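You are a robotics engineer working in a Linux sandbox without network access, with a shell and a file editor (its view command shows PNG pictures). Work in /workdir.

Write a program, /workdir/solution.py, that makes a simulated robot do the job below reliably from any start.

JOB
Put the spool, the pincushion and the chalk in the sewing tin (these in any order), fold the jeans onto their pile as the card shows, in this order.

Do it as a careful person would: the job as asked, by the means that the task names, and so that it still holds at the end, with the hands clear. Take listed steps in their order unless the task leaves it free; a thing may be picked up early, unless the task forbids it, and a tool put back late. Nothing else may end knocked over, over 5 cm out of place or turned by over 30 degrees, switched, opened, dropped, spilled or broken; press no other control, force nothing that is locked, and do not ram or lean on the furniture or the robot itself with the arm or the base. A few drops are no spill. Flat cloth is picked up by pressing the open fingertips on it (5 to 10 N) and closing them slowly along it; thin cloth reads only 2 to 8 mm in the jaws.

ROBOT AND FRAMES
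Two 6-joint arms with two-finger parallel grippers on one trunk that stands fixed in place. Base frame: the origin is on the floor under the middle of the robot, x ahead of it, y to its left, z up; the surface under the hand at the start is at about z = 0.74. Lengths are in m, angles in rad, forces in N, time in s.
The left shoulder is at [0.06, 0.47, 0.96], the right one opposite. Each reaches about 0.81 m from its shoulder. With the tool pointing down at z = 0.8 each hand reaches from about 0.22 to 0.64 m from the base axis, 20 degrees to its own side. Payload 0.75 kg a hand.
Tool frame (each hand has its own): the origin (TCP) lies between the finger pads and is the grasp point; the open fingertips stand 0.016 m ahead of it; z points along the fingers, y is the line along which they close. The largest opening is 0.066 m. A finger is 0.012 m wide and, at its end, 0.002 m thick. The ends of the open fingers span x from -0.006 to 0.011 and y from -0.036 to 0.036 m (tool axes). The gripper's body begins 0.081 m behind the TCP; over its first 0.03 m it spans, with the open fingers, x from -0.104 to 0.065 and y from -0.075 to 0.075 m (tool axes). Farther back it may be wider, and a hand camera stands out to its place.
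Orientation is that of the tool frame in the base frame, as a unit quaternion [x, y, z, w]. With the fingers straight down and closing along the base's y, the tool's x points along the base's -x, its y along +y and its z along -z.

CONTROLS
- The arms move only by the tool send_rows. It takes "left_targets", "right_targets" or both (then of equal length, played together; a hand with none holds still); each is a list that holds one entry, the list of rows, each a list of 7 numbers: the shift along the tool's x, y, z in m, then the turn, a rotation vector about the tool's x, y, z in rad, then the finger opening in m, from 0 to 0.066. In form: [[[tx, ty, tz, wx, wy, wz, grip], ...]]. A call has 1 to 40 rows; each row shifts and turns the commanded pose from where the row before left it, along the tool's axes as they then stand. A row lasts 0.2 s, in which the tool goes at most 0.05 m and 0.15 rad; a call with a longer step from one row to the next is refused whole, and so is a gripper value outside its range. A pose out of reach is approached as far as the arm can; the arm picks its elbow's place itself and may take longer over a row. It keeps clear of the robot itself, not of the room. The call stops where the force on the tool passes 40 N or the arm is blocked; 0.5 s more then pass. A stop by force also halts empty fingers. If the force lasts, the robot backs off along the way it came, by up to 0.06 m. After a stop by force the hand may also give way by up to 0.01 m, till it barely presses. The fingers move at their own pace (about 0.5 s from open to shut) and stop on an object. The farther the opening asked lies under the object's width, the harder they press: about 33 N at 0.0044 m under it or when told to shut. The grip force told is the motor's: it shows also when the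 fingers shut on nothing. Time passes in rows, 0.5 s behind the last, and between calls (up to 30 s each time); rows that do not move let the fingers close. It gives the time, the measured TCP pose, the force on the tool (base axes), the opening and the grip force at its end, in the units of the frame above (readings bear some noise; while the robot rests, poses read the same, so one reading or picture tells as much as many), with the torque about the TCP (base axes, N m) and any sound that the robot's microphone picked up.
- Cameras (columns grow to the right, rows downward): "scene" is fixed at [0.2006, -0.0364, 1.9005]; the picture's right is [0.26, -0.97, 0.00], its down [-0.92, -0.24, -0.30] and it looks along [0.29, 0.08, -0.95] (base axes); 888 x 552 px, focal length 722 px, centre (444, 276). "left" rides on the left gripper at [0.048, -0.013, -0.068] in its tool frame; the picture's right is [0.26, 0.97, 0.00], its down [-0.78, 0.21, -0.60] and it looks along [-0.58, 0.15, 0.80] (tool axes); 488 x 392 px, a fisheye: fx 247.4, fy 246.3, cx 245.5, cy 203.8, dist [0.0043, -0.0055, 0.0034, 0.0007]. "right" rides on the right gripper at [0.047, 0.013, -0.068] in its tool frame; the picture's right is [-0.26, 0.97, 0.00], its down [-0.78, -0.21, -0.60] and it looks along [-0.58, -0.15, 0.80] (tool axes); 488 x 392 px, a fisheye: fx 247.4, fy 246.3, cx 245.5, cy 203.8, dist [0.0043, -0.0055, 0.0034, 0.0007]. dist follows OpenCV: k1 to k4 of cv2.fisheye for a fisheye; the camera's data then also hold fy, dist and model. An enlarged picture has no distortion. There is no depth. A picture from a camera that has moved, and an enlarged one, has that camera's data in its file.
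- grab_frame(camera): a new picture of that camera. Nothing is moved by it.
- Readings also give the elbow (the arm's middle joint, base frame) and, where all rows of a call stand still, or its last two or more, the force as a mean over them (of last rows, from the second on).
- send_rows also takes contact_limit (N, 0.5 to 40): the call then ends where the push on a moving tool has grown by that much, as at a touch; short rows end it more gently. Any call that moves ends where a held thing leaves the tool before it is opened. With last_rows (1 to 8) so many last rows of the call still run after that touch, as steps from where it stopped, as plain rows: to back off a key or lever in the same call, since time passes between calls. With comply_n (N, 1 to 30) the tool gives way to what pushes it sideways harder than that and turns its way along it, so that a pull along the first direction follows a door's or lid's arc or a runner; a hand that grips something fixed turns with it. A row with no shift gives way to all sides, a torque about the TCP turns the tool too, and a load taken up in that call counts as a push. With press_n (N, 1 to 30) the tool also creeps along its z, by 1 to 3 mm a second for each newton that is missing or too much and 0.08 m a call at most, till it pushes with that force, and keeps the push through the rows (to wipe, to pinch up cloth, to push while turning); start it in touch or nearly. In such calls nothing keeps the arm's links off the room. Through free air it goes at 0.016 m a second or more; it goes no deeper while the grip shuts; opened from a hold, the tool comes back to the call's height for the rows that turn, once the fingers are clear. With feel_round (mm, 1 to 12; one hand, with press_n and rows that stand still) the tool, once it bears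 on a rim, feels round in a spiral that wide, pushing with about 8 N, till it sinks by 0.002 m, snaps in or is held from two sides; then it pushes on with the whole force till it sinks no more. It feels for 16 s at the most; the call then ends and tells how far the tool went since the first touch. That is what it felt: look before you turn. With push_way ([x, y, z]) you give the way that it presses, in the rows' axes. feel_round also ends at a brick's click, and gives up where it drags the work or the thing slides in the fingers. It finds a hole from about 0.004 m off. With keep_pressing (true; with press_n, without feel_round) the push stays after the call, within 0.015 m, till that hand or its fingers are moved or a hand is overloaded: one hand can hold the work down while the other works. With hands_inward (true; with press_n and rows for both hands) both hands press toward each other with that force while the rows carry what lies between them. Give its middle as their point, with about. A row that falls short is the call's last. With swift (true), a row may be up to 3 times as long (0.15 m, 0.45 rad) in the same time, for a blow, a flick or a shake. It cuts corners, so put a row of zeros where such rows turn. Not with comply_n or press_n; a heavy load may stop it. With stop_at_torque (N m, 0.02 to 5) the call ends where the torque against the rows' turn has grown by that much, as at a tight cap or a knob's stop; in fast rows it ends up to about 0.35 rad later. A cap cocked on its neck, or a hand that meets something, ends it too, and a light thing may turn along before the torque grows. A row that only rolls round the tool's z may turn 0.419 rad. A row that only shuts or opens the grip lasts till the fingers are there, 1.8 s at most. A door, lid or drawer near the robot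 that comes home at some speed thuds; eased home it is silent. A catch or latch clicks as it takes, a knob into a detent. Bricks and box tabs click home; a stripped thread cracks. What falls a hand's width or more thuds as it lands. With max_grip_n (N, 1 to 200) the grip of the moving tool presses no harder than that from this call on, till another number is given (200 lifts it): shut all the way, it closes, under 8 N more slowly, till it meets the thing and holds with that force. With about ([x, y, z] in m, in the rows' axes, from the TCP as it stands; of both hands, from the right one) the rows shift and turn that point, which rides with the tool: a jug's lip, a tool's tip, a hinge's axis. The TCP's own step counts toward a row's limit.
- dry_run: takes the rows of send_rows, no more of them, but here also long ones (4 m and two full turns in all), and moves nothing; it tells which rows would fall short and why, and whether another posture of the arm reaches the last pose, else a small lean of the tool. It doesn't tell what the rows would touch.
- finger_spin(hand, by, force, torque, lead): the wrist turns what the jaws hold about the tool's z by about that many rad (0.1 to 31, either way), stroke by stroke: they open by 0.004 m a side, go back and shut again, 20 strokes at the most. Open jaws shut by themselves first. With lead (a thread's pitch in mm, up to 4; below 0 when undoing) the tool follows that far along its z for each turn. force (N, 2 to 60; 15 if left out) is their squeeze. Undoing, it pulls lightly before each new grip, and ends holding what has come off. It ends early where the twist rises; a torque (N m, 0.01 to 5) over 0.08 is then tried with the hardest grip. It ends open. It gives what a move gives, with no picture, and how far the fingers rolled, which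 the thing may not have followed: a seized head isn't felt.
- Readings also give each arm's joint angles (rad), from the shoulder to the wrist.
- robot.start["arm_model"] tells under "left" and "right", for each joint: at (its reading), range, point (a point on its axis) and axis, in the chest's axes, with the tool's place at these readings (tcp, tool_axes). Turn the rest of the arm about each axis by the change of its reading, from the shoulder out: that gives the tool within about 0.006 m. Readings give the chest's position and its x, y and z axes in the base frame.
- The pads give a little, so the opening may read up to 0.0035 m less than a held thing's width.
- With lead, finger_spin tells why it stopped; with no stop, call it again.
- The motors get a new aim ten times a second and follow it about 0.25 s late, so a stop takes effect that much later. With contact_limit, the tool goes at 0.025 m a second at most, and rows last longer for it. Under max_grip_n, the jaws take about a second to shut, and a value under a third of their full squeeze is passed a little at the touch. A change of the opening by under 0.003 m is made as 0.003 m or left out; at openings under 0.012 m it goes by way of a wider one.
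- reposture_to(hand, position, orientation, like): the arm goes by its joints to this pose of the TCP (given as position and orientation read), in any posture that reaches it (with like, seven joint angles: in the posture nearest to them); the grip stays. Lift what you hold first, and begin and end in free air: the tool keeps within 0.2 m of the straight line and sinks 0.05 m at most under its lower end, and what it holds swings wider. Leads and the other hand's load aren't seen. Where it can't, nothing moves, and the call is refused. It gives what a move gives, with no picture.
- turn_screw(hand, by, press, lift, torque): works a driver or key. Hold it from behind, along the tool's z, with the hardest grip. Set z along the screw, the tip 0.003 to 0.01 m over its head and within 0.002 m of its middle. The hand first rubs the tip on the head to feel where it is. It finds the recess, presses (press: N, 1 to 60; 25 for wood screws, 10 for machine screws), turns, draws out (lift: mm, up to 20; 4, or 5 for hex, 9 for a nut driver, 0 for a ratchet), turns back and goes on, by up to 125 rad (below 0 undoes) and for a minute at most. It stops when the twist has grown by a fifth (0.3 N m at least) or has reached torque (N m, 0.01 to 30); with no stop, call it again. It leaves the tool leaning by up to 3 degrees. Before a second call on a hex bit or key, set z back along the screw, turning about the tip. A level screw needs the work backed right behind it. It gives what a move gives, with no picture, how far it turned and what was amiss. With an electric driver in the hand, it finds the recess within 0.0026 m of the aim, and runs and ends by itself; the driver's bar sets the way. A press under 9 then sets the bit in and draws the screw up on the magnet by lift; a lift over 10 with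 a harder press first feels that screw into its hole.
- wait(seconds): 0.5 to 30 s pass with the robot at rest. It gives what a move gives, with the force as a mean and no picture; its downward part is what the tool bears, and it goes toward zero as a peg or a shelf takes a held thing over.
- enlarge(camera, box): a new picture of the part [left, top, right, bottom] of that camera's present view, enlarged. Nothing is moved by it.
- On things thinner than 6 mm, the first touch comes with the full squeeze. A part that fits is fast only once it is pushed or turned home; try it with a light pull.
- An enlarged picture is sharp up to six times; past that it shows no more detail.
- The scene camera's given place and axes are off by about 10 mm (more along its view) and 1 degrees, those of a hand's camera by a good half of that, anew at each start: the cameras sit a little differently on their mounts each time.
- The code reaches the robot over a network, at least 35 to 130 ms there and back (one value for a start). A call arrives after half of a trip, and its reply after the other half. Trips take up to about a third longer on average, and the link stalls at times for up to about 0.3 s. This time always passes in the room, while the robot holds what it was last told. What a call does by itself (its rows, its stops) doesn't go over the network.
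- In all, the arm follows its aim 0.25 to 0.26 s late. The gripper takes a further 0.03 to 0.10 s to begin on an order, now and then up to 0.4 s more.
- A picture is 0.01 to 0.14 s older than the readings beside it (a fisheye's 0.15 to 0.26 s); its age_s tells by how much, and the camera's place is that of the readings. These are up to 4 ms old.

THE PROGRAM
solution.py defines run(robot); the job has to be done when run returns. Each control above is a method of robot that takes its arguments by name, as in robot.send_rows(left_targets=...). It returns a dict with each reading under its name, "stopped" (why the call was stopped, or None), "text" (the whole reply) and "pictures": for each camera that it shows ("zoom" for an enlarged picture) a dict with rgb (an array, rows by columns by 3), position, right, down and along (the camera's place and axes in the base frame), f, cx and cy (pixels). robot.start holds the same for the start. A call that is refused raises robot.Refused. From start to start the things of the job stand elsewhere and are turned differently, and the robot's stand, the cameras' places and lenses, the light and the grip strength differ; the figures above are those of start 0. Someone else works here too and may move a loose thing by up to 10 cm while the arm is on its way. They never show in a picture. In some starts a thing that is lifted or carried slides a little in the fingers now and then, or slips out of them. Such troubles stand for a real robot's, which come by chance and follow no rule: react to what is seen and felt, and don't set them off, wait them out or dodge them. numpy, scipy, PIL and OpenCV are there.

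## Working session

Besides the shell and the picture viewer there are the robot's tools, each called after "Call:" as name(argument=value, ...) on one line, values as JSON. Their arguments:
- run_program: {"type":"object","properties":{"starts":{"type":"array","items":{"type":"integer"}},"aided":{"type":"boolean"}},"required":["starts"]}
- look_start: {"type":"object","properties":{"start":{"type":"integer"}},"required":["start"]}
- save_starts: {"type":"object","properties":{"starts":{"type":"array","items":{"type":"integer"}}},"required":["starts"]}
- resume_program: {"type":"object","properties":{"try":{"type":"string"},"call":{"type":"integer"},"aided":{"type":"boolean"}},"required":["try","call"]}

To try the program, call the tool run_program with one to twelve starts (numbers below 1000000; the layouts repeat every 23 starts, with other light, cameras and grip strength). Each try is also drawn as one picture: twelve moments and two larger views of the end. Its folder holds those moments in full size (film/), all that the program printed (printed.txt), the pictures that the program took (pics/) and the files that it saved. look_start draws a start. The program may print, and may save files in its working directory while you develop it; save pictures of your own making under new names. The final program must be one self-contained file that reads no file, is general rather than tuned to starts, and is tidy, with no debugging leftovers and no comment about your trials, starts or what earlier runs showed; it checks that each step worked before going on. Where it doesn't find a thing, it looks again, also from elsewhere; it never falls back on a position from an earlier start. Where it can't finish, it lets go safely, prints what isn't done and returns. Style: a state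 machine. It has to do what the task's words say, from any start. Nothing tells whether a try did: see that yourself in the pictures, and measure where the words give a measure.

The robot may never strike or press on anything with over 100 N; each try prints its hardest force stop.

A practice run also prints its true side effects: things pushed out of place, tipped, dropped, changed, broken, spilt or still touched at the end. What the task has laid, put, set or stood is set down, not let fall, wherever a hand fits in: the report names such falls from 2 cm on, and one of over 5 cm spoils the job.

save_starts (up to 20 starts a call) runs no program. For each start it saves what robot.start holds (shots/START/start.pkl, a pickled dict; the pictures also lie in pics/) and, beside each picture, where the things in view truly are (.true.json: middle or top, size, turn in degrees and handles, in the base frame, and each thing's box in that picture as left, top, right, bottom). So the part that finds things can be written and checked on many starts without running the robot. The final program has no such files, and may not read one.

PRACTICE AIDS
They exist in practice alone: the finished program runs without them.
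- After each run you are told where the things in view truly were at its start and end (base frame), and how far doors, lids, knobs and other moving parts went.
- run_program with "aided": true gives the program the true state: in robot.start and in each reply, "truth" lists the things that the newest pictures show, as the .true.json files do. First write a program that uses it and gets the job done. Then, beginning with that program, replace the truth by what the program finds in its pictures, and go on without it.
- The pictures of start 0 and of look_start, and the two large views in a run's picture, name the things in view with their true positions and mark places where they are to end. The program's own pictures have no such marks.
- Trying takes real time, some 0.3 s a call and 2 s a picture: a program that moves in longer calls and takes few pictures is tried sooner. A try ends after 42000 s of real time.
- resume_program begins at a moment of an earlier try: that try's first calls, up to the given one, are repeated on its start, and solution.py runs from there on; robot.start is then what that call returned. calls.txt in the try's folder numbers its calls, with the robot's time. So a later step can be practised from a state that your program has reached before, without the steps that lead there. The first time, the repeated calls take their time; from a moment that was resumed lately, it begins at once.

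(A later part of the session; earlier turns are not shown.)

```bash
cd /workdir && sed -n 345,646p dev/p6_job.py
```

```text
    def fold_legs(self):
        """Take the far leg at hip and hem and lay it on the near one."""
        body, jeans = self.body, self.jeans
        press = 6 + 2 * self.attempt("lay one leg on the other", 3)
        hip, hem = (jeans.out((outer_edge(v), v)) for v in (0.55, 0.03))
        holds = [Pinch(self.arms["left"], hip, jeans.yaw + 195, depth=0.032, tilt=3, thickness=0.008),
                 Pinch(self.arms["right"], hem, jeans.yaw + 180, depth=0.025, tilt=3, thickness=0.008)]
        if pinch(body, holds, press):
            body.follow({hold.side: self.raise_leg(hold) for hold in holds})
        show(body, 'Lapex'); truth(body, 'Lapex', jeans)  #D
        if not has_cloth(body, holds):
            put_back(body, holds)
            return self.find_jeans
        body.follow({hold.side: self.lower_leg(hold) for hold in holds})
        show(body, 'Ldown', J=jeans)  #D
        let_go(body, {side: direction(jeans.yaw + 180) for side in SIDES})
        return self.check_legs

    def check_legs(self):
        """See that the far leg has left its place, at the hip and at the hem."""
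        jeans = self.jeans
        views = self.look_down({"left": jeans.out((0.02, 0.53)), "right": jeans.out((0.02, 0.1))})
        for side, v in (("left", 0.52), ("right", 0.08)):
            places = jeans.out(np.mgrid[0.07:0.16:0.01, v - 0.07:v + 0.07:0.01].reshape(2, -1).T)
            keep('legs', views[side]); say('   far leg', side, denim_share([views[side]], places))  #D
            if denim_share([views[side]], places) > 0.2:
                return self.find_jeans
        self.ends = jeans.out((-0.135, 0.0)), jeans.out((-0.063, LENGTH))
        return self.find_ends

    def raise_leg(self, hold):
        """The path from the far leg's outer seam to above the jeans' centre line."""
        u, v = self.jeans.into(hold.held)
        top = 0.75 if hold.side == "left" else 0.62
        profile = [(share, TABLE + 0.008 + rise * u) for share, rise in ((0.2, 0.38), (0.55, top), (1, top))]
        axes = pointing_down(self.jeans.yaw - 90 * OUTWARD[hold.side])
        path = arc(self.body, hold.side, self.jeans.out((0.03 * u, v)), profile, axes, rows=6)
        return path + path[-1:]

    def lower_leg(self, hold):
        """The path on to the near leg's outer seam, where the hand's camera now sees it."""
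        u, v = self.jeans.into(hold.held)
        at_hip = hold.side == "left"
        view = self.body.look(hold.side)
        shift = near_seam_shift(view, self.jeans, v)
        end = self.jeans.out((shift - u + (0.004 if at_hip else -0.010), v + (0.003 if at_hip else -0.003)))
        end[0] = max(end[0], NEAREST)
        keep('Lapex' + hold.side[0], view); say('   shift', hold.side, round(shift, 4), 'held', u, v, 'aim', self.jeans.into(end))  #D
        twist = 15 * at_hip + hold.twist * np.clip((end[0] - NEAREST - 0.008) / 0.04, 0, 1)
        profile = [(0.4, TABLE + 0.008 + (0.55 if at_hip else 0.44) * u), (0.75, TABLE + 0.008 + 0.28 * u),
                   (1, TABLE + 0.02)]
        axes = pointing_down(self.jeans.yaw - 90 * OUTWARD[hold.side] - twist)
        return arc(self.body, hold.side, end, profile, axes, rows=6)

    def see_end(self, view, place, outward):
        """The middle of the end of the folded jeans near this place, and whether that is sure.

        If it isn't, the place given is the one to look at next.
        """
        frame = Frame(place, outward)
        end = Footprint([view], frame, (0.09, 0.13), [TABLE + 0.01], lambda local: local[..., 0] < -0.02).end()
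        keep('end', view); say('   end', outward > 0, 'expected', place, 'found', end and (frame.into(end[0]), round(end[1] - outward, 1), round(end[2], 3)))  #D
        if end is None:
            return frame.out((-0.08, 0.0)), False
        return end[0], abs(frame.into(end[0])[0]) < 0.07

    def find_ends(self):
        """See where the two ends of the folded jeans lie; their distance tells what to do next."""
        self.attempt("see both ends of the jeans", 16)
        views = self.look_down({"right": self.ends[0], "left": self.ends[1]})
        right, right_sure = self.see_end(views["right"], self.ends[0], self.jeans.yaw - 90)
        left, left_sure = self.see_end(views["left"], self.ends[1], self.jeans.yaw + 90)
        self.ends = right, left
        length = (left - right) @ self.jeans.axes[:, 1]
        say('   length', round(length, 3)); zoom(self.body, 'ends', at_height((left + right) / 2, 0.76), 0.1 + length * 0.45); truth(self.body, 'ends', self.jeans)  #D
        if not (right_sure and left_sure):
            return self.find_ends
        if length > 0.56:
            return self.fold_hems
        if length > 0.38:
            return self.fold_waist
        raise Failed("the jeans do not lie as they were folded")

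    def room_at_waist(self, waist):
        """The gap between the waistband and the tin, which a finger has to get into."""
        return distance_to(rectangle(self.seen["tin"].frame, TIN_INSIDE + 0.003), waist)

    def pull_for_reach(self, side, place, way):
        """How far the jeans must be drawn along `way` for this hand to reach a place on them nearly upright."""
        pulls = np.arange(0.0, 0.16, 0.005)
        return next((pull for pull in pulls if lean_needed(self.arms[side], place + pull * way) <= 10), pulls[-1])

    def fold_hems(self):
        """Fold the hems over to the middle. On the way, draw the jeans off the tin and into reach."""
        body, (hem, waist) = self.body, self.ends
        earlier = self.attempt("fold the hems over", 4)
        strip = Frame(waist, heading(waist - hem) - heading((0.072, LENGTH)))
        along = strip.axes[:, 1]
        tilt = np.interp(distance_to(rectangle(self.pile, PILE_HALF), hem), (0.045, 0.075), (8, 16))
        hold = Pinch(self.arms["right"], hem, strip.yaw + 90, 0.038 + 0.002 * earlier, tilt, thickness=0.012)
        if pinch(body, [hold], 10):
            body.move({"right": (at_height(hold.held + 0.01 * along, TABLE + 0.06),)}, step=0.03)
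        show(body, 'Hlift', ['right'])  #D
        if body.width("right") < (0.003 if earlier < 2 else 0.001):
            put_back(body, [hold])
            return self.find_ends
        landing = np.array([-0.05, -0.272 - (hold.held - hem) @ along])
        back = 0.0
        for _ in range(3):
            pull = max(0.066 - self.room_at_waist(strip.origin),
                       self.pull_for_reach("right", strip.out(landing), -along))
            say('   pull', round(pull, 3), 'room', round(self.room_at_waist(strip.origin), 3))  #D
            if pull < 0.005 and back > 0:
                break
            back = min(0.09, back + max(pull, 0.0) + 0.006)
            body.follow({"right": body.line("right", at_height(hold.held - back * along, TABLE + 0.085), step=0.02),
                         "left": body.line("left", *body.above("left", strip.origin, yaw=strip.yaw))})
            strip = Frame(self.see_end(body.look("left"), strip.origin, strip.yaw + 90)[0], strip.yaw)
        upright = pointing_down(strip.yaw)
        body.move({"right": (at_height(hold.held + (0.068 - back) * along, TABLE + 0.12), upright)}, step=0.03)
        profile = [(0.3, TABLE + 0.125), (0.55, TABLE + 0.095), (0.8, TABLE + 0.055), (1, TABLE + 0.028)]
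        body.follow({"right": arc(body, "right", strip.out(landing), profile, upright)})
        show(body, 'Hdown', ['right'], strip); say('   aim', landing)  #D
        let_go(body, {"right": along})
        self.ends = strip.out((-0.057, -0.465)), strip.origin
        return self.find_ends

    def fold_waist(self):
        """Fold the waistband over until it is flush with the fold at the other end."""
        body, (fold, waist) = self.body, self.ends
        earlier = self.attempt("fold the waistband over", 4)
        strip = Frame(fold, heading(waist - fold) - heading((0.057, 0.468)))
        along = strip.axes[:, 1]
        tilt, depth = ((24, 0.040), (27, 0.036), (22, 0.044), (25, 0.040))[earlier]
        tilt = np.interp(self.room_at_waist(waist), (0.035, 0.06), (16, tilt))
        hold = Pinch(self.arms["left"], waist, strip.yaw - 90, depth, tilt, thickness=0.012, most_sink=0.007)
        if pinch(body, [hold], 9):
            body.move({"left": (at_height(hold.held - 0.015 * along, TABLE + 0.07),)}, step=0.03)
        show(body, 'Wlift', ['left']); say('   room', self.room_at_waist(waist), 'tilt', tilt); keep('Wlift', body.look('left'))  #D
        if not (0.0035 < body.width("left") < 0.008 or earlier == 3 and has_cloth(body, [hold])):
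            put_back(body, [hold])
            return self.find_ends
        landing = np.array([0.05, (waist - hold.held) @ along - 0.02])
        pull = self.pull_for_reach("left", strip.out(landing), along)
        raised = hold.held + (pull - 0.025 if pull else -0.05) * along
        upright = pointing_down(strip.yaw)
        stops = [(at_height(raised, TABLE + 0.125),), (at_height(raised - 0.075 * along, TABLE + 0.175), upright)]
        watch = body.line("right", *body.above("right", fold + (pull - 0.01) * along, yaw=strip.yaw))
        body.follow({"left": body.route("left", stops, step=0.03), "right": watch + watch[-1:]})
        strip = Frame(self.see_end(body.look("right"), fold + pull * along, strip.yaw - 90)[0], strip.yaw)
        show(body, 'Wtop', ['left']); say('   pull', pull); zoom(body, 'Wtop', at_height(strip.out((0, 0.2)), 0.78), 0.3)  #D
        profile = [(0.35, TABLE + 0.175), (0.6, TABLE + 0.125), (0.82, TABLE + 0.07), (1, TABLE + 0.037)]
        body.follow({"left": arc(body, "left", strip.out(landing), profile, upright),
                     "right": body.line("right", at_height(strip.out((0.0, -0.3)), TABLE + 0.2), pointing_down())})
        show(body, 'Wdown', ['left'], strip); say('   aim', landing)  #D
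        let_go(body, {"left": -along}, rise=0.02)
        self.bundle = Frame(strip.out((0.025, 0.115)), strip.yaw - 90)
        return self.measure_bundle

    # ------------------------------------------------ onto the pile

    def measure_bundle(self):
        """Measure the folded jeans; their frame heads toward the waistband."""
        body, guess = self.body, self.bundle
        height = 0.24 + 0.015 * self.attempt("measure the folded jeans", 6)
        body.move({"left": body.above("left", guess.out((-0.125, 0.0)), yaw=guess.yaw + 90)})
        views = []
        for across in (0.105, -0.035):
            places = {"left": guess.out((-0.125, across)), "right": guess.out((0.125, across))}
            views += self.look_down(places, height, guess.yaw + 90).values()
        levels = TABLE + np.array([0.008, 0.02, 0.032])
        box = Footprint(views, guess, (0.2, 0.15), levels, lambda local: np.abs(local).max(-1) < 0.08).box()
        if box is None:
            return self.measure_bundle
        self.bundle, self.size = box
        [keep('bundle', v) for v in views]; say('   bundle', guess.into(self.bundle.origin), round(self.bundle.yaw - guess.yaw, 1), self.size); truth(body, 'bundle', self.bundle)  #D
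        if self.size[0] > 0.3:
            self.ends = guess.out((0.115, -0.025)), guess.out((-0.35, 0.03))
            return self.find_ends
        if np.linalg.norm(self.bundle.origin - guess.origin) > 0.05:
            return self.measure_bundle
        self.withdraw("left")
        zoom(body, 'bundlez', at_height(self.bundle.origin, 0.76), 0.2)  #D
        return self.measure_pile

    def outline_at_pile(self, levels):
        """The denim at the pile's place, seen from above each of its corners; later looks are from other heights."""
        height = 0.32 + (0.0, 0.0, 0.03, -0.03)[self.attempt("measure the pile", 8) % 4]
        aims = ((0.15, 0.09), (0.15, -0.09), (-0.05, -0.09), (-0.05, 0.09))
        views = [self.look_down({"right": self.pile.out(aim)}, height, self.pile.yaw)["right"] for aim in aims]
        [keep('pile', v) for v in views]  #D
        return Footprint(views, self.pile, (0.24, 0.21), levels, lambda local: np.abs(local).max(-1) < 0.08)

    def measure_pile(self):
        """See where the pile's edges lie now."""
        box = self.outline_at_pile([PILE_TOP - 0.03, PILE_TOP - 0.008]).box(np.arange(-30, 30, 0.5))
        if box is None:
            return self.measure_pile
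        moved = np.linalg.norm(box[0].origin - self.pile.origin)
        self.pile = box[0]
        pile_truth(self, box[1])  #D
        return self.measure_pile if moved > 0.035 else self.take_bundle

    def take_bundle(self):
        """Pinch all layers at the waistband and lift the bundle till it hangs."""
        body, bundle = self.body, self.bundle
        earlier = self.attempt("take up the folded jeans", 4)
        tilt, depth = ((33, 0.043), (26, 0.05), (38, 0.042), (30, 0.047))[earlier]
        edge = bundle.out((self.size[0] / 2, -0.002))
        hold = Pinch(self.arms["right"], edge, bundle.yaw + 180, depth, tilt, thickness=0.03)
        pinch(body, [hold], 10)
        if body.width("right") < (0.0115 if earlier < 3 else 0.006):
            put_back(body, [hold])
            return self.measure_bundle
        self.hold = hold
        say('   held in bundle', bundle.into(hold.held), 'tip', bundle.into(body.pose('right')[0]), 'tail moved [0. 0.]')  #D
        lifting = [(at_height(hold.held + 0.03 * hold.way, TABLE + 0.1),),
                   (at_height(hold.held + 0.08 * hold.way, TABLE + 0.21), pointing_down(bundle.yaw + 90)),
                   (at_height(hold.held + 0.03 * hold.way, TABLE + 0.28),)]
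        body.follow({"right": body.route("right", lifting, step=0.035)})
        show(body, 'Blift', ['right'])  #D
        if not has_cloth(body, [hold]):
            body.grip("right", OPEN)
            return self.measure_bundle
        return self.lay_bundle

    def lay_bundle(self):
        """Carry the hanging bundle to the pile, and drape it from the near edge to the far one."""
        body, pile = self.body, self.pile
        along, across = self.bundle.into(self.hold.held) + (0.007, 0.0)
        axes = pointing_down(pile.yaw + 90)
        carrying = [(at_height(pile.out((-0.09, 0.15)), PILE_TOP + 0.248), axes),
                    (at_height(pile.out((along - 0.193, across + 0.014)), PILE_TOP + 0.23), axes)]
        draping = [(at_height(pile.out((along - back, across + side)), PILE_TOP + rise), axes)
                   for back, side, rise in DRAPE]
        for stops, step in ((carrying, 0.035), (draping, 0.03)):
            if body.follow({"right": body.route("right", stops, step=step)}) or not has_cloth(body, [self.hold]):
                raise Failed("the folded jeans did not get onto the pile")
            if stops is carrying: show(body, 'Bover', ['right'], pile); zoom(body, 'Bover', at_height(pile.origin, 0.9), 0.25); truth(body, 'Bover', pile)  #D
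        show(body, 'Bdown', ['right'], pile); say('   aim', along, across)  #D
        let_go(body, {"right": pile.axes[:, 0]}, 0.07, rise=0.05)
        return self.pat_waistband

    def pat_waistband(self):
        """Press down the waistband's free corner, where its layers gape."""
        body = self.body
        corner, axes = self.pile.out((0.095, -0.015)), pointing_down(self.pile.yaw)
        say('   before pat'); body.look('right'); truth(body, 'unpatted', self.pile)  #D
        stops = [(at_height(corner, PILE_TOP + height), axes, 0.03) for height in (0.1, 0.05)]
        body.follow({"right": body.route("right", stops, step=0.03)})
        body.follow({"right": body.line("right", rows=12)}, press_n=10)
        show(body, 'pat', ['right'], self.pile)  #D
        body.move({"right": (at_height(body.pose("right")[0], PILE_TOP + 0.12),)}, step=0.03)
        return self.check_pile

    def check_pile(self):
        """See that the jeans keep within the pile's edges as the card asks."""
        box = self.outline_at_pile(PILE_TOP + np.array([0.008, 0.023, 0.038])).box([0])
        if box is None:
            return self.check_pile
        frame, size = box
        overhang = np.max(np.abs(self.pile.into(frame.origin)) + size / 2 - PILE_HALF)
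        say('   final box', self.pile.into(frame.origin), size, 'overhang', overhang)  #D
        dev_final(self)  #D
        if overhang > EDGE_TOLERANCE:
            raise Failed(f"the jeans lie {1000 * overhang:.0f} mm over the pile's edge")
        self.left_to_do.remove("jeans")
        print(f"Done: the things are in the tin, the jeans within {1000 * max(overhang, 0):.0f} mm of the pile.")
        return self.park

    # ------------------------------------------------ the end

    def park(self):
        """The last state: both hands clear."""
        self.withdraw(*SIDES)

    def put_down(self, side):
        """Lower whatever the hand holds onto what lies under it, and open the fingers."""
        body = self.body
        for _ in range(4):
            down = [float(x) for x in -body.pose(side)[1][2]]
            body.follow({side: body.line(side, rows=20)}, press_n=5, push_way=down)
        body.grip(side, OPEN)

    def let_go_safely(self):
        for side in SIDES:
            if self.arms[side].grip == 0.0:
                self.put_down(side)
        self.park()


def run(robot):
    robot = Tap(robot)  #D
    job = Job(robot)
    try:
        job.run()
    except Exception as trouble:    # a failed step, a refused call or a picture that makes no sense
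        say('FAILED', traceback.format_exc())  #D
        print(f"Stopped: {trouble}. Not done: {', '.join(job.left_to_do)}.")
        job.let_go_safely()
    finally: dev_end(job)  #D
```

```bash
cd /workdir && cat dev/p1_base.py
```

```text
"""Stow the sewing things in their tin, then fold the jeans onto their pile.

The job runs as a state machine (see Job). The arms first calibrate themselves on the outline of
the spread jeans; from then on all places are in the frame that this calibration gives, in metres.
"""
from collections import Counter
from itertools import product

import cv2
import numpy as np
from scipy import ndimage
from scipy.spatial.transform import Rotation

# ---------------------------------------------------------------- the robot and the things

SIDES = ("left", "right")
OUTWARD = {"left": 1.0, "right": -1.0}
TABLE = 0.74
OPEN = 0.066
LONGEST_ROW = (0.0498, 0.1495)               # shift and turn
TIP = np.array([0.0025, 0.0, 0.016])         # middle between the fingertips, in the tool frame
TIP_CORNERS = np.array([[0.008, -0.0338, 0.016], [0.008, 0.0338, 0.016]])
# One finger as a wedge, in the tool frame, with its pad at y = 0.
FINGER = np.array([(x, y, z) for z in np.linspace(-0.07, 0.018, 6)
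                   for x in (-0.003 + 0.3 * (z - 0.034), 0.013 + 0.15 * (0.018 - z))
                   for y in (-0.002, 0.005 + 0.5 * (0.018 - z))])
UPPER_ARM, FOREARM, HAND = np.array([0.06, 0.0, 0.3]), 0.3, 0.1997
UP = np.array([0.0, 0.0, 1.0])
NEAREST = 0.232                              # a low hand keeps this far ahead, off the robot's stand

# One half of the spread jeans: u across from the centre line, v along from the hems.
HALF = np.array([
    (0.0, 0.4765), (0.0105, 0.4695), (0.0185, 0.4565), (0.023, 0.4315), (0.0315, 0.3855),
    (0.039, 0.3435), (0.0485, 0.29), (0.0575, 0.224), (0.0665, 0.15), (0.0745, 0.085),
    (0.0825, 0.0), (0.188, 0.0), (0.187, 0.05), (0.1835, 0.115), (0.1795, 0.2), (0.178, 0.255),
    (0.1795, 0.32), (0.182, 0.37), (0.1825, 0.4565), (0.1785, 0.4665), (0.1685, 0.48),
    (0.1685, 0.4955), (0.1585, 0.5395), (0.152, 0.5595), (0.138, 0.5935), (0.127, 0.614),
    (0.125, 0.6255), (0.1255, 0.644), (0.0, 0.644)])
SPREAD = np.vstack([HALF, HALF[-2:0:-1] * [-1, 1]])
LENGTH = 0.644
DENIM_HUE = np.array([0.898, 1.0, 1.08])     # red, green and blue as a neutral camera shows them
CLOTH_MIDDLE, CLOTH_EDGE_RADIUS = TABLE + 0.0045, 0.0035


class Failed(Exception):
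    """A step that did not work and cannot be made good."""


# ---------------------------------------------------------------- geometry

def turn(vector):
    return cv2.Rodrigues(np.asarray(vector, float))[0]


def turn_between(a, b):
    """The rotation vector, in the axes of a, that takes a to b."""
    return Rotation.from_matrix(a.T @ b).as_rotvec()


def about_y(angle):
    c, s = np.cos(angle), np.sin(angle)
    return np.array([[c, 0, s], [0, 1, 0], [-s, 0, c]])


def about_z(angle):
    c, s = np.cos(angle), np.sin(angle)
    return np.array([[c, -s, 0], [s, c, 0], [0, 0, 1]])


def unit(vector):
    return vector / (np.linalg.norm(vector, axis=-1, keepdims=True) + 1e-12)


def heading(vector):
    return float(np.degrees(np.arctan2(vector[1], vector[0])))


def direction(degrees):
    return np.array([np.cos(np.radians(degrees)), np.sin(np.radians(degrees))])


def wrap(degrees, period=360.0):
    return (degrees + period / 2) % period - period / 2


def at_height(xy, z):
    xy = np.asarray(xy, float)[..., :2]
    return np.concatenate([xy, np.full_like(xy[..., :1], z)], -1)


def leaning(lean, toward):
    x, y = direction(toward)
    return turn(np.radians(lean) * np.array([y, -x, 0.0]))


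def pointing_down(yaw=0.0, lean=0.0, toward=0.0):
    """Tool axes with the camera looking along `yaw` and the fingers leaning along `toward`."""
    return leaning(lean, toward) @ about_z(np.radians(yaw)) @ np.diag([-1.0, 1.0, -1.0])


class Frame:
    """Flat coordinates on the table: an origin and the heading of the first axis."""

    def __init__(self, origin, yaw):
        self.origin, self.yaw = np.array(origin[:2], float), float(yaw)
        self.axes = about_z(np.radians(yaw))[:2, :2]

    def out(self, local):
        return np.asarray(local, float) @ self.axes.T + self.origin

    def into(self, world):
        return (np.asarray(world, float)[..., :2] - self.origin) @ self.axes


def nearest_on_outline(outline, points, normals):
    """Foot, outward normal and distance of the nearest side that faces the same way as each point."""
    sides = np.roll(outline, -1, 0) - outline
    facing = unit(sides[:, ::-1] * [1, -1])
    share = np.clip(((points[:, None] - outline) * sides).sum(-1) / (sides ** 2).sum(1), 0, 1)
    feet = outline + share[..., None] * sides
    distance = np.linalg.norm(points[:, None] - feet, axis=-1) + (normals @ facing.T < 0.6)
    side, index = distance.argmin(1), np.arange(len(points))
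    return feet[index, side], facing[side], distance[index, side]


# ---------------------------------------------------------------- pictures

def ramp(values, low, high):
    return np.clip((values - low) / (high - low), 0, 1)


def colour_gains(views):
    """The factors for red, green and blue that give the denim on the table its own hue in these views."""
    places = at_height(np.mgrid[0.25:0.65:0.008, -0.35:0.35:0.008].reshape(2, -1).T, TABLE)
    colours = np.concatenate([np.transpose([view.sample(plane, view.project(places))
                                            for plane in np.moveaxis(view.smooth, -1, 0)]) for view in views])
    colours = colours[(colours[:, 1] > 0.6 * np.percentile(colours[:, 1], 90)) & (colours.max(1) < 245)]
    if len(colours) < 300:
        return np.ones(3)
    coldness = (255 * colours[:, 2] / (colours[:, 0] + colours[:, 2])).astype(np.uint8)
    denim = colours[coldness > cv2.threshold(coldness, 0, 1, cv2.THRESH_OTSU)[0]]
    return np.clip(DENIM_HUE / np.median(denim / denim[:, 1:2], 0), 0.8, 1.25)


def balanced(rgb, gains):
    """A picture without its colour cast. What was at full brightness stays so."""
    return np.uint8(np.clip(rgb * np.maximum(gains, gains + (1 - gains) * ramp(rgb, 235.0, 253.0)) + 0.5, 0, 255))


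def is_white(colours):
    return np.min(colours, -1) > 240


def washed_out(colours, blueness):
    """Where bright light turns denim white: the patches of white whose rim is mostly blue."""
    white = is_white(colours) & (np.abs(blueness) <= 0.015)
    labels, count = ndimage.label(white)
    rim = ndimage.grey_dilation(labels, size=5) * ~white
    blue, bare = (np.bincount(rim[sign * blueness > 0.015], minlength=count + 1) for sign in (1, -1))
    return white & (blue > bare)[labels]


class View:
    """A picture with its lens and its place."""

    def __init__(self, picture):
        self.place = np.array(picture["position"], float)
        u, _, vt = np.linalg.svd(np.array([picture[k] for k in ("right", "down", "along")], float).T)
        self.axes = u @ vt
        self.focal = np.array([picture["f"], picture.get("fy", picture["f"])], float)
        self.centre = np.array([picture["cx"], picture["cy"]], float) - 0.5
        self.fisheye = picture["dist"] if picture.get("model") == "fisheye" else None
        self.set_colours(np.asarray(picture["rgb"]))
        self.clear = np.ones(self.light.shape, bool)
        self.joints = None

    def set_colours(self, rgb):
        self.rgb, self.smooth = rgb, cv2.GaussianBlur(rgb.astype(np.float32), (0, 0), 0.8)
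        red, green, blue = np.moveaxis(self.smooth, -1, 0)
        self.blueness = (blue - red) / (blue + red + 30)
        self.blueness[washed_out(self.smooth, self.blueness)] = 0.03
        self.redness = (red - green) / (red + green + 10)
        self.yellowness = (green - blue) / (green + blue + 10)
        self.light = self.smooth.mean(-1)

    def _stretch(self, angle):
        return 1 + sum(k * angle ** (2 * i + 2) for i, k in enumerate(self.fisheye))

    def rays(self, pixels):
        """Unit rays in the camera's own axes."""
        flat = (np.asarray(pixels, float) - self.centre) / self.focal
        if self.fisheye is None:
            return unit(np.concatenate([flat, np.ones_like(flat[..., :1])], -1))
        radius = angle = np.linalg.norm(flat, axis=-1, keepdims=True) + 1e-12
        for _ in range(3):
            angle = radius / self._stretch(angle)
        return np.concatenate([flat / radius * np.sin(angle), np.cos(angle)], -1)

    def pixels(self, rays):
        if self.fisheye is None:
            return rays[..., :2] / np.maximum(rays[..., 2:], 1e-3) * self.focal + self.centre
        radius = np.linalg.norm(rays[..., :2], axis=-1, keepdims=True) + 1e-12
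        angle = np.minimum(np.arctan2(radius, rays[..., 2:]), 1.6)
        return rays[..., :2] / radius * angle * self._stretch(angle) * self.focal + self.centre

    def project(self, points):
        return self.pixels((np.asarray(points, float) - self.place) @ self.axes)

    def onto(self, pixels, z):
        """Where the pixels' rays meet the level z."""
        return meet_level(self.place, self.rays(pixels) @ self.axes.T, z)

    def sample(self, image, pixels, outside=0.0):
        where = [pixels[..., 1], pixels[..., 0]]
        return ndimage.map_coordinates(np.asarray(image, np.float32), where, order=1, cval=outside)

    def hide(self, points):
        """Leave out the part of the picture that a convex body covers."""
        hull = cv2.convexHull(self.project(points).astype(np.int32))
        self.clear = self.clear & (cv2.fillConvexPoly(np.zeros(self.clear.shape, np.uint8), hull, 1) == 0)

    def cloth_edges(self, count=260):
        """Pixels where denim meets the bare table, and the way out of the denim at each."""
        contours = cv2.findContours((self.blueness > 0).astype(np.uint8), cv2.RETR_LIST,
                                    cv2.CHAIN_APPROX_NONE)[0]
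        pixels = np.concatenate([np.zeros((0, 2))] + [c[::2, 0] for c in contours if len(c) > 40])
        slope_y, slope_x = np.gradient(cv2.GaussianBlur(self.blueness, (0, 0), 1.5))
        normals = -unit(np.stack([self.sample(slope_x, pixels), self.sample(slope_y, pixels)], -1))
        across = pixels[:, None] + np.arange(-5, 5.1, 0.5)[:, None] * normals[:, None]
        profile = self.sample(self.blueness, across)
        inner, outer = profile[:, :3].mean(1), profile[:, -3:].mean(1)
        good = (inner > 0.04) & (outer < -0.04) & (inner - outer > 0.12)
        good &= self.sample(self.light * self.clear, across).min(1, initial=255) > 35
        share = np.clip((profile - outer[:, None]) / (inner - outer + 1e-6)[:, None], 0, 1)
        pixels = pixels + (share.sum(1) * 0.5 - 5.25)[:, None] * normals
        chosen = np.flatnonzero(good)[::max(1, round(good.sum() / count))]
        return pixels[chosen], normals[chosen]


def thick_parts(mask, radius):
    """The mask without what is thinner than this, and with a margin round the rest."""
    return ndimage.binary_dilation(ndimage.binary_opening(mask, iterations=radius), iterations=radius + 1)


def meet_level(place, rays, z):
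    return place[:2] + rays[..., :2] * (z - place[2]) / np.minimum(rays[..., 2:], -1e-3)


def overlaid(picture, enlarged):
    """The picture with an enlargement of the same view laid over the part that it shows."""
    whole, part = View(picture), View(enlarged)
    pixels = np.moveaxis(np.indices(whole.light.shape)[::-1], 0, -1)
    where = part.pixels(whole.rays(pixels)).astype(np.float32)
    rgb = cv2.remap(part.rgb, where, None, cv2.INTER_LINEAR, whole.rgb.copy(), cv2.BORDER_TRANSPARENT)
    return {**picture, "rgb": rgb}


class Edges:
    """The denim's edges in one view, kept as rays so that the view's place can be refined."""

    def __init__(self, view, count=260):
        pixels, normals = view.cloth_edges(count)
        self.view = view
        self.rays = view.rays(pixels)
        self.beside = view.rays(pixels + 2 * normals[:, ::-1] * [1, -1])

    def on_level(self, place, axes, z):
        """Points, outward normals, the outline's bulge seen at this slant, and the error expected."""
        rays = self.rays @ axes.T
        points = meet_level(place, rays, z)
        normals = unit(meet_level(place, self.beside @ axes.T, z) - points)[:, ::-1] * [1, -1]
        steep = np.maximum(-rays[:, 2], 0.05)
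        slant = np.abs((normals * rays[:, :2]).sum(1)) / steep
        bulge = CLOTH_EDGE_RADIUS * (np.hypot(1, slant) - 1)
        pixel = (place[2] - z) / steep / self.view.focal[0]
        error = 0.0005 + 0.7 * pixel * np.hypot(1, slant) + 0.001 * slant + (steep < 0.33)
        return points - normals * bulge[:, None], normals, error


# ---------------------------------------------------------------- an arm and its calibration

class Arm:
    """Kinematics of one arm: as its motors read it, and as it truly stands."""

    # joint offsets, base shift, base tilt, tool shift, camera shift, camera turn
    SPREAD_OF_ERRORS = np.repeat([0.025, 0.003, 0.005, 0.003, 0.0055, 0.009], [6, 3, 2, 3, 3, 3])
    FRICTION = np.array([0.002, 0.012, 0.0085, 0.0, 0.0037, 0.0])   # how far a moving joint trails
    SOFTNESS = 0.0085                                               # of shoulder and elbow, rad per N m

    def __init__(self, side, start):
        self.side = side
        self.shoulder = np.array([0.06, 0.47 * OUTWARD[side], 0.96])
        self.errors = np.zeros(len(self.SPREAD_OF_ERRORS))
        self.grip = OPEN
        self.lag = np.zeros(6)
        self.fingers = None
        place, axes = self.forward(self.joints(start))
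        view = View(start["pictures"][side])
        self.mount = axes.T @ (view.place - place), axes.T @ view.axes

    def joints(self, reply):
        mirror = -OUTWARD[self.side]
        return np.array(reply[self.side + "_joint angles"])[[0, 1, 3, 4, 5, 6]] * [mirror, 1, 1, mirror, 1, mirror]

    def forward(self, joints):
        axes = about_z(joints[0]) @ about_y(joints[1])
        place = self.shoulder + axes @ UPPER_ARM
        axes = axes @ about_y(joints[2])
        place = place + FOREARM * axes[:, 2]
        axes = axes @ about_z(joints[3]) @ about_y(joints[4]) @ about_z(joints[5])
        return place + HAND * axes[:, 2], axes

    def inverse(self, place, axes):
        wrist = place - HAND * axes[:, 2] - self.shoulder
        upper, crook = np.linalg.norm(UPPER_ARM), np.arctan2(UPPER_ARM[0], UPPER_ARM[2])
        bend = np.arccos(np.clip((wrist @ wrist - upper ** 2 - FOREARM ** 2) / (2 * upper * FOREARM), -1, 1))
        swing = np.arctan2(wrist[1], wrist[0])
        raise_ = (np.arctan2(np.hypot(*wrist[:2]), wrist[2]) - crook
                  - np.arctan2(FOREARM * np.sin(bend), upper + FOREARM * np.cos(bend)))
        rest = (about_z(swing) @ about_y(raise_ + bend + crook)).T @ axes
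        return np.array([swing, raise_, bend + crook, np.arctan2(rest[1, 2], rest[0, 2]),
                         np.arccos(np.clip(rest[2, 2], -1, 1)), np.arctan2(rest[2, 1], -rest[2, 0])])

    def feel_lag(self, reply):
        """Learn from the force reading how far shoulder and elbow stand from their aims."""
        joints = self.joints(reply)
        place, axes = self.forward(joints)
        wrist, plane = place - HAND * axes[:, 2] - self.shoulder, about_z(joints[0])
        levers = np.array([wrist, wrist - plane @ about_y(joints[1]) @ UPPER_ARM])
        self.lag[1:3] = self.SOFTNESS * np.cross(levers, reply[self.side + "_ft_force"]) @ plane[:, 1]

    def aim(self, joints):
        """The pose that the motors are told, for the arm to sag and trail onto these readings."""
        forearm = np.sin(joints[1] + joints[2])
        sag = [0, 0.011 * (np.sin(joints[1] + 0.2) + forearm), 0.006 * forearm, 0, 0, 0]
        return self.forward(joints - sag - self.lag)

    def _base(self, errors):
        return turn([errors[9], errors[10], 0.0])

    def tool(self, joints, errors=None):
        """The true pose of the TCP at these readings."""
        errors = self.errors if errors is None else errors
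        place, axes = self.forward(joints + errors[:6])
        base = self._base(errors)
        return self.shoulder + errors[6:9] + base @ (place + axes @ errors[11:14] - self.shoulder), base @ axes

    def camera_on_tool(self, errors):
        return self.mount[0] + errors[14:17], turn(errors[17:20]) @ self.mount[1]

    def camera(self, joints, errors=None):
        errors = self.errors if errors is None else errors
        place, axes = self.tool(joints, errors)
        shift, turned = self.camera_on_tool(errors)
        return place + axes @ shift, axes @ turned

    def readings_for(self, tip, axes):
        """The joint readings at which the fingertips truly have this pose."""
        base = self._base(self.errors)
        place = self.shoulder + base.T @ (tip - axes @ (TIP + self.errors[11:14]) - self.shoulder - self.errors[6:9])
        return self.inverse(place, base.T @ axes) - self.errors[:6]

    def reaches(self, tip, axes):
        joints = self.readings_for(tip, axes)
        return joints[1] < 1.17 and joints[2] > 0.48 and joints[4] < 2.12

    def outward(self, point):
        return heading(np.asarray(point)[:2] - self.shoulder[:2])

    def within_reach(self, tip, axes, most=60):
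        """These axes, leaned away from the shoulder by as little as the reach needs."""
        for lean in np.arange(0, most, 1.0):
            leaned = leaning(lean, self.outward(tip)) @ axes
            if self.reaches(tip, leaned):
                return leaned
        raise Failed(f"a place is out of the {self.side} arm's reach")

    def find_fingers(self, views):
        """Mask the open fingers, the dark parts common to all views; give their tips' corners."""
        light = np.median([view.light for view in views], 0)
        probe = views[0]
        seen = lambda point: probe.pixels((np.asarray(point) - self.mount[0]) @ self.mount[1])
        pixels = np.moveaxis(np.indices(light.shape)[::-1], 0, -1)
        corners, levels = [], []
        for corner in TIP_CORNERS:
            aim = seen(corner)
            way = unit(aim - seen([0.004, corner[1] * 1.15, 0.004]))
            near = np.linalg.norm(pixels - (aim - 25 * way), axis=-1) < 90
            split = cv2.threshold(light[near].astype(np.uint8), 0, 1, cv2.THRESH_OTSU)[0]
            dark, bright = light[near & (light <= split)], light[near & (light > split)]
            if min(len(dark), len(bright)) < 500:
                raise Failed(f"the {self.side} camera does not show its fingers")
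            levels.append((np.median(dark) + np.median(bright)) / 2)
            labels = ndimage.label(near & (light < levels[-1]))[0]
            points = pixels[labels == np.bincount(labels.ravel())[1:].argmax() + 1]
            reach = points @ way
            corners.append(points[reach > reach.max() - 0.8].mean(0))
        self.fingers = thick_parts(light < min(levels), 2)
        return probe.rays(np.array(corners))


def place_outline(outline, points, normals, centres, yaws):
    """Among the given poses, the frame in which the outline lies on most of the edge points."""
    cell, corner = 0.004, outline.min(0) - 0.06
    shape = np.ceil((outline.max(0) + 0.06 - corner) / cell).astype(int)
    grid = corner + cell * (np.indices(shape).reshape(2, -1).T + 0.5)
    distances = [nearest_on_outline(outline, grid, np.tile(direction(45 * k), (len(grid), 1)))[2] for k in range(8)]
    fit = np.clip(1 - np.reshape(distances, (8, *shape)) / 0.03, 0, 1)
    middle = (outline.min(0) + outline.max(0)) / 2
    best = (-1.0, None)
    for yaw in yaws:
        axes = Frame((0, 0), yaw).axes
        local = normals @ axes
        sector = np.round(np.arctan2(local[:, 1], local[:, 0]) / (np.pi / 4)).astype(int) % 8
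        cells = (((points - centres[:, None]) @ axes + middle - corner) / cell).astype(int)
        score = fit[sector, np.clip(cells[..., 0], 0, shape[0] - 1), np.clip(cells[..., 1], 0, shape[1] - 1)].sum(1)
        if score.max() > best[0]:
            best = score.max(), Frame(centres[score.argmax()] - axes @ middle, yaw)
    return best[1]


def solve(misfits, values, associate, gates):
    """Robust Gauss-Newton: `associate` pairs the edges anew within each gate, `misfits` weighs them."""
    for gate in gates:
        pairs = associate(values, gate)
        base, robust = misfits(values, pairs)
        slopes = np.array([(misfits(values + 1e-5 * step, pairs)[0] - base) / 1e-5 for step in np.eye(len(values))]).T
        change = np.zeros(len(values))
        for _ in range(4):
            weight = np.where(robust, (1 + ((base + slopes @ change) / (gate * 150)) ** 2) ** -0.5, 1.0)
            change = -np.linalg.lstsq(slopes * weight[:, None], base * weight, rcond=None)[0]
        values = values + change
    return values, associate(values, gates[-1])


def pair_edges(edges, place, axes, jeans, gate):
    """The edges' rays that come within the gate of the spread jeans' outline, each with the side it meets."""
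    points, normals, error = edges.on_level(place, axes, CLOTH_MIDDLE)
    feet, facing, distance = nearest_on_outline(SPREAD, jeans.into(points), normals @ jeans.axes)
    near = (distance < gate + 2 * error) & (error < 0.01)
    bulge = points - meet_level(place, edges.rays @ axes.T, CLOTH_MIDDLE)
    return edges.rays[near], (feet - bulge @ jeans.axes)[near], facing[near], 2.5 * error[near]


def edge_misfits(pairs, place, axes, jeans):
    """How far each ray lands off its side of the outline, in units of the error expected."""
    rays, feet, facing, error = pairs
    return ((jeans.into(meet_level(place, rays @ axes.T, CLOTH_MIDDLE)) - feet) * facing).sum(1) / error


GATES = (0.045, 0.035, 0.025, 0.018, 0.012, 0.008, 0.005, 0.004, 0.003)


def calibrate_arms(arms, views):
    """Fit both arms' errors and the jeans' frame to the views; give the frame and the share that fits."""
    corners = {arm.side: arm.find_fingers(views[arm.side]) for arm in arms}
    for arm in arms:
        for view in views[arm.side]:
            view.clear = ~arm.fingers
    edges = [(k, Edges(view)) for k, arm in enumerate(arms) for view in views[arm.side]]
    seen = [e.on_level(*arms[k].camera(e.view.joints, 0 * arms[k].errors), CLOTH_MIDDLE) for k, e in edges]
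    points, normals, error = (np.concatenate(part) for part in zip(*seen))
    sure = np.flatnonzero(error < 0.006)
    if len(sure) < 400:
        return None, 0.0
    sure = sure[::len(sure) // 400]
    centres = np.mgrid[0.28:0.62:0.012, -0.22:0.22:0.012].reshape(2, -1).T
    rough = place_outline(SPREAD, points[sure], normals[sure], centres, np.arange(-30, 31, 3))
    spread = Arm.SPREAD_OF_ERRORS

    def unpack(values):
        return values[:-3].reshape(2, -1), Frame(values[-3:-1], np.degrees(values[-1]))

    def associate(values, gate):
        errors, jeans = unpack(values)
        return [pair_edges(e, *arms[k].camera(e.view.joints, errors[k]), jeans, gate) for k, e in edges]

    def misfits(values, pairs):
        errors, jeans = unpack(values)
        parts = [edge_misfits(p, *arms[k].camera(e.view.joints, errors[k]), jeans) for (k, e), p in zip(edges, pairs)]
        loose = sum(map(len, parts))
        for arm, error in zip(arms, errors):
            shift, axes = arm.camera_on_tool(error)
            parts += [(unit((TIP_CORNERS - shift) @ axes) - corners[arm.side]).ravel() / 0.004, error / spread]
        parts = np.concatenate(parts)
        return parts, np.arange(len(parts)) < loose

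    values = np.r_[np.zeros(2 * len(spread)), rough.origin, np.radians(rough.yaw)]
    values, pairs = solve(misfits, values, associate, GATES)
    errors, jeans = unpack(values)
    shares = []
    for k, arm in enumerate(arms):
        arm.errors = errors[k]
        for view in views[arm.side]:
            view.place, view.axes = arm.camera(view.joints)
        own = [(e, p) for (j, e), p in zip(edges, pairs) if j == k]
        shares.append(sum(len(p[0]) for _, p in own) / max(1, sum(len(e.rays) for e, _ in own)))
    return jeans, min(shares)


def calibrate_scene(view, jeans):
    """The fixed camera's true place and axes, or None if it sees too little of the jeans."""
    edges = Edges(view, 700)
    pose = lambda values: (view.place + values[:3], turn(values[3:]) @ view.axes)

    def misfits(values, pairs):
        parts = np.r_[edge_misfits(pairs, *pose(values), jeans), values / np.repeat([0.012, 0.018], 3)]
        return parts, np.arange(len(parts)) < len(parts) - 6

    values, pairs = solve(misfits, np.zeros(6), lambda v, gate: pair_edges(edges, *pose(v), jeans, gate), GATES)
    return pose(values) if len(pairs[0]) > 150 else None


def find_spread(views, guess):
    """The frame of the spread jeans, near the guess, and the share of their edges that fits it."""
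    edges = [Edges(view, 400) for view in views]
    seen = [e.on_level(e.view.place, e.view.axes, CLOTH_MIDDLE) for e in edges]
    points, normals, error = (np.concatenate(part) for part in zip(*seen))
    points, normals = points[error < 0.006], normals[error < 0.006]
    if len(points) < 150:
        return guess, 0.0
    centres = guess.out((0, LENGTH / 2)) + np.mgrid[-0.12:0.121:0.012, -0.12:0.121:0.012].reshape(2, -1).T
    rough = place_outline(SPREAD, points[::2], normals[::2], centres, guess.yaw + np.arange(-15, 16, 3))
    frame = lambda values: Frame(values[:2], np.degrees(values[2]))

    def associate(values, gate):
        return [pair_edges(e, e.view.place, e.view.axes, frame(values), gate) for e in edges]

    def misfits(values, pairs):
        parts = np.concatenate([edge_misfits(p, v.place, v.axes, frame(values)) for v, p in zip(views, pairs)])
        return parts, np.ones(len(parts), bool)

    jeans = frame(solve(misfits, np.r_[rough.origin, np.radians(rough.yaw)], associate, GATES[2:-2])[0])
    local = jeans.into(points)
    own = (np.abs(local[:, 0]) < 0.25) & (local[:, 1] > -0.015) & (local[:, 1] < LENGTH + 0.05)
    distance = nearest_on_outline(SPREAD, local[own], normals[own] @ jeans.axes)[2]
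    return jeans, float(np.mean(distance < 0.012)) if own.sum() > 100 else 0.0
```

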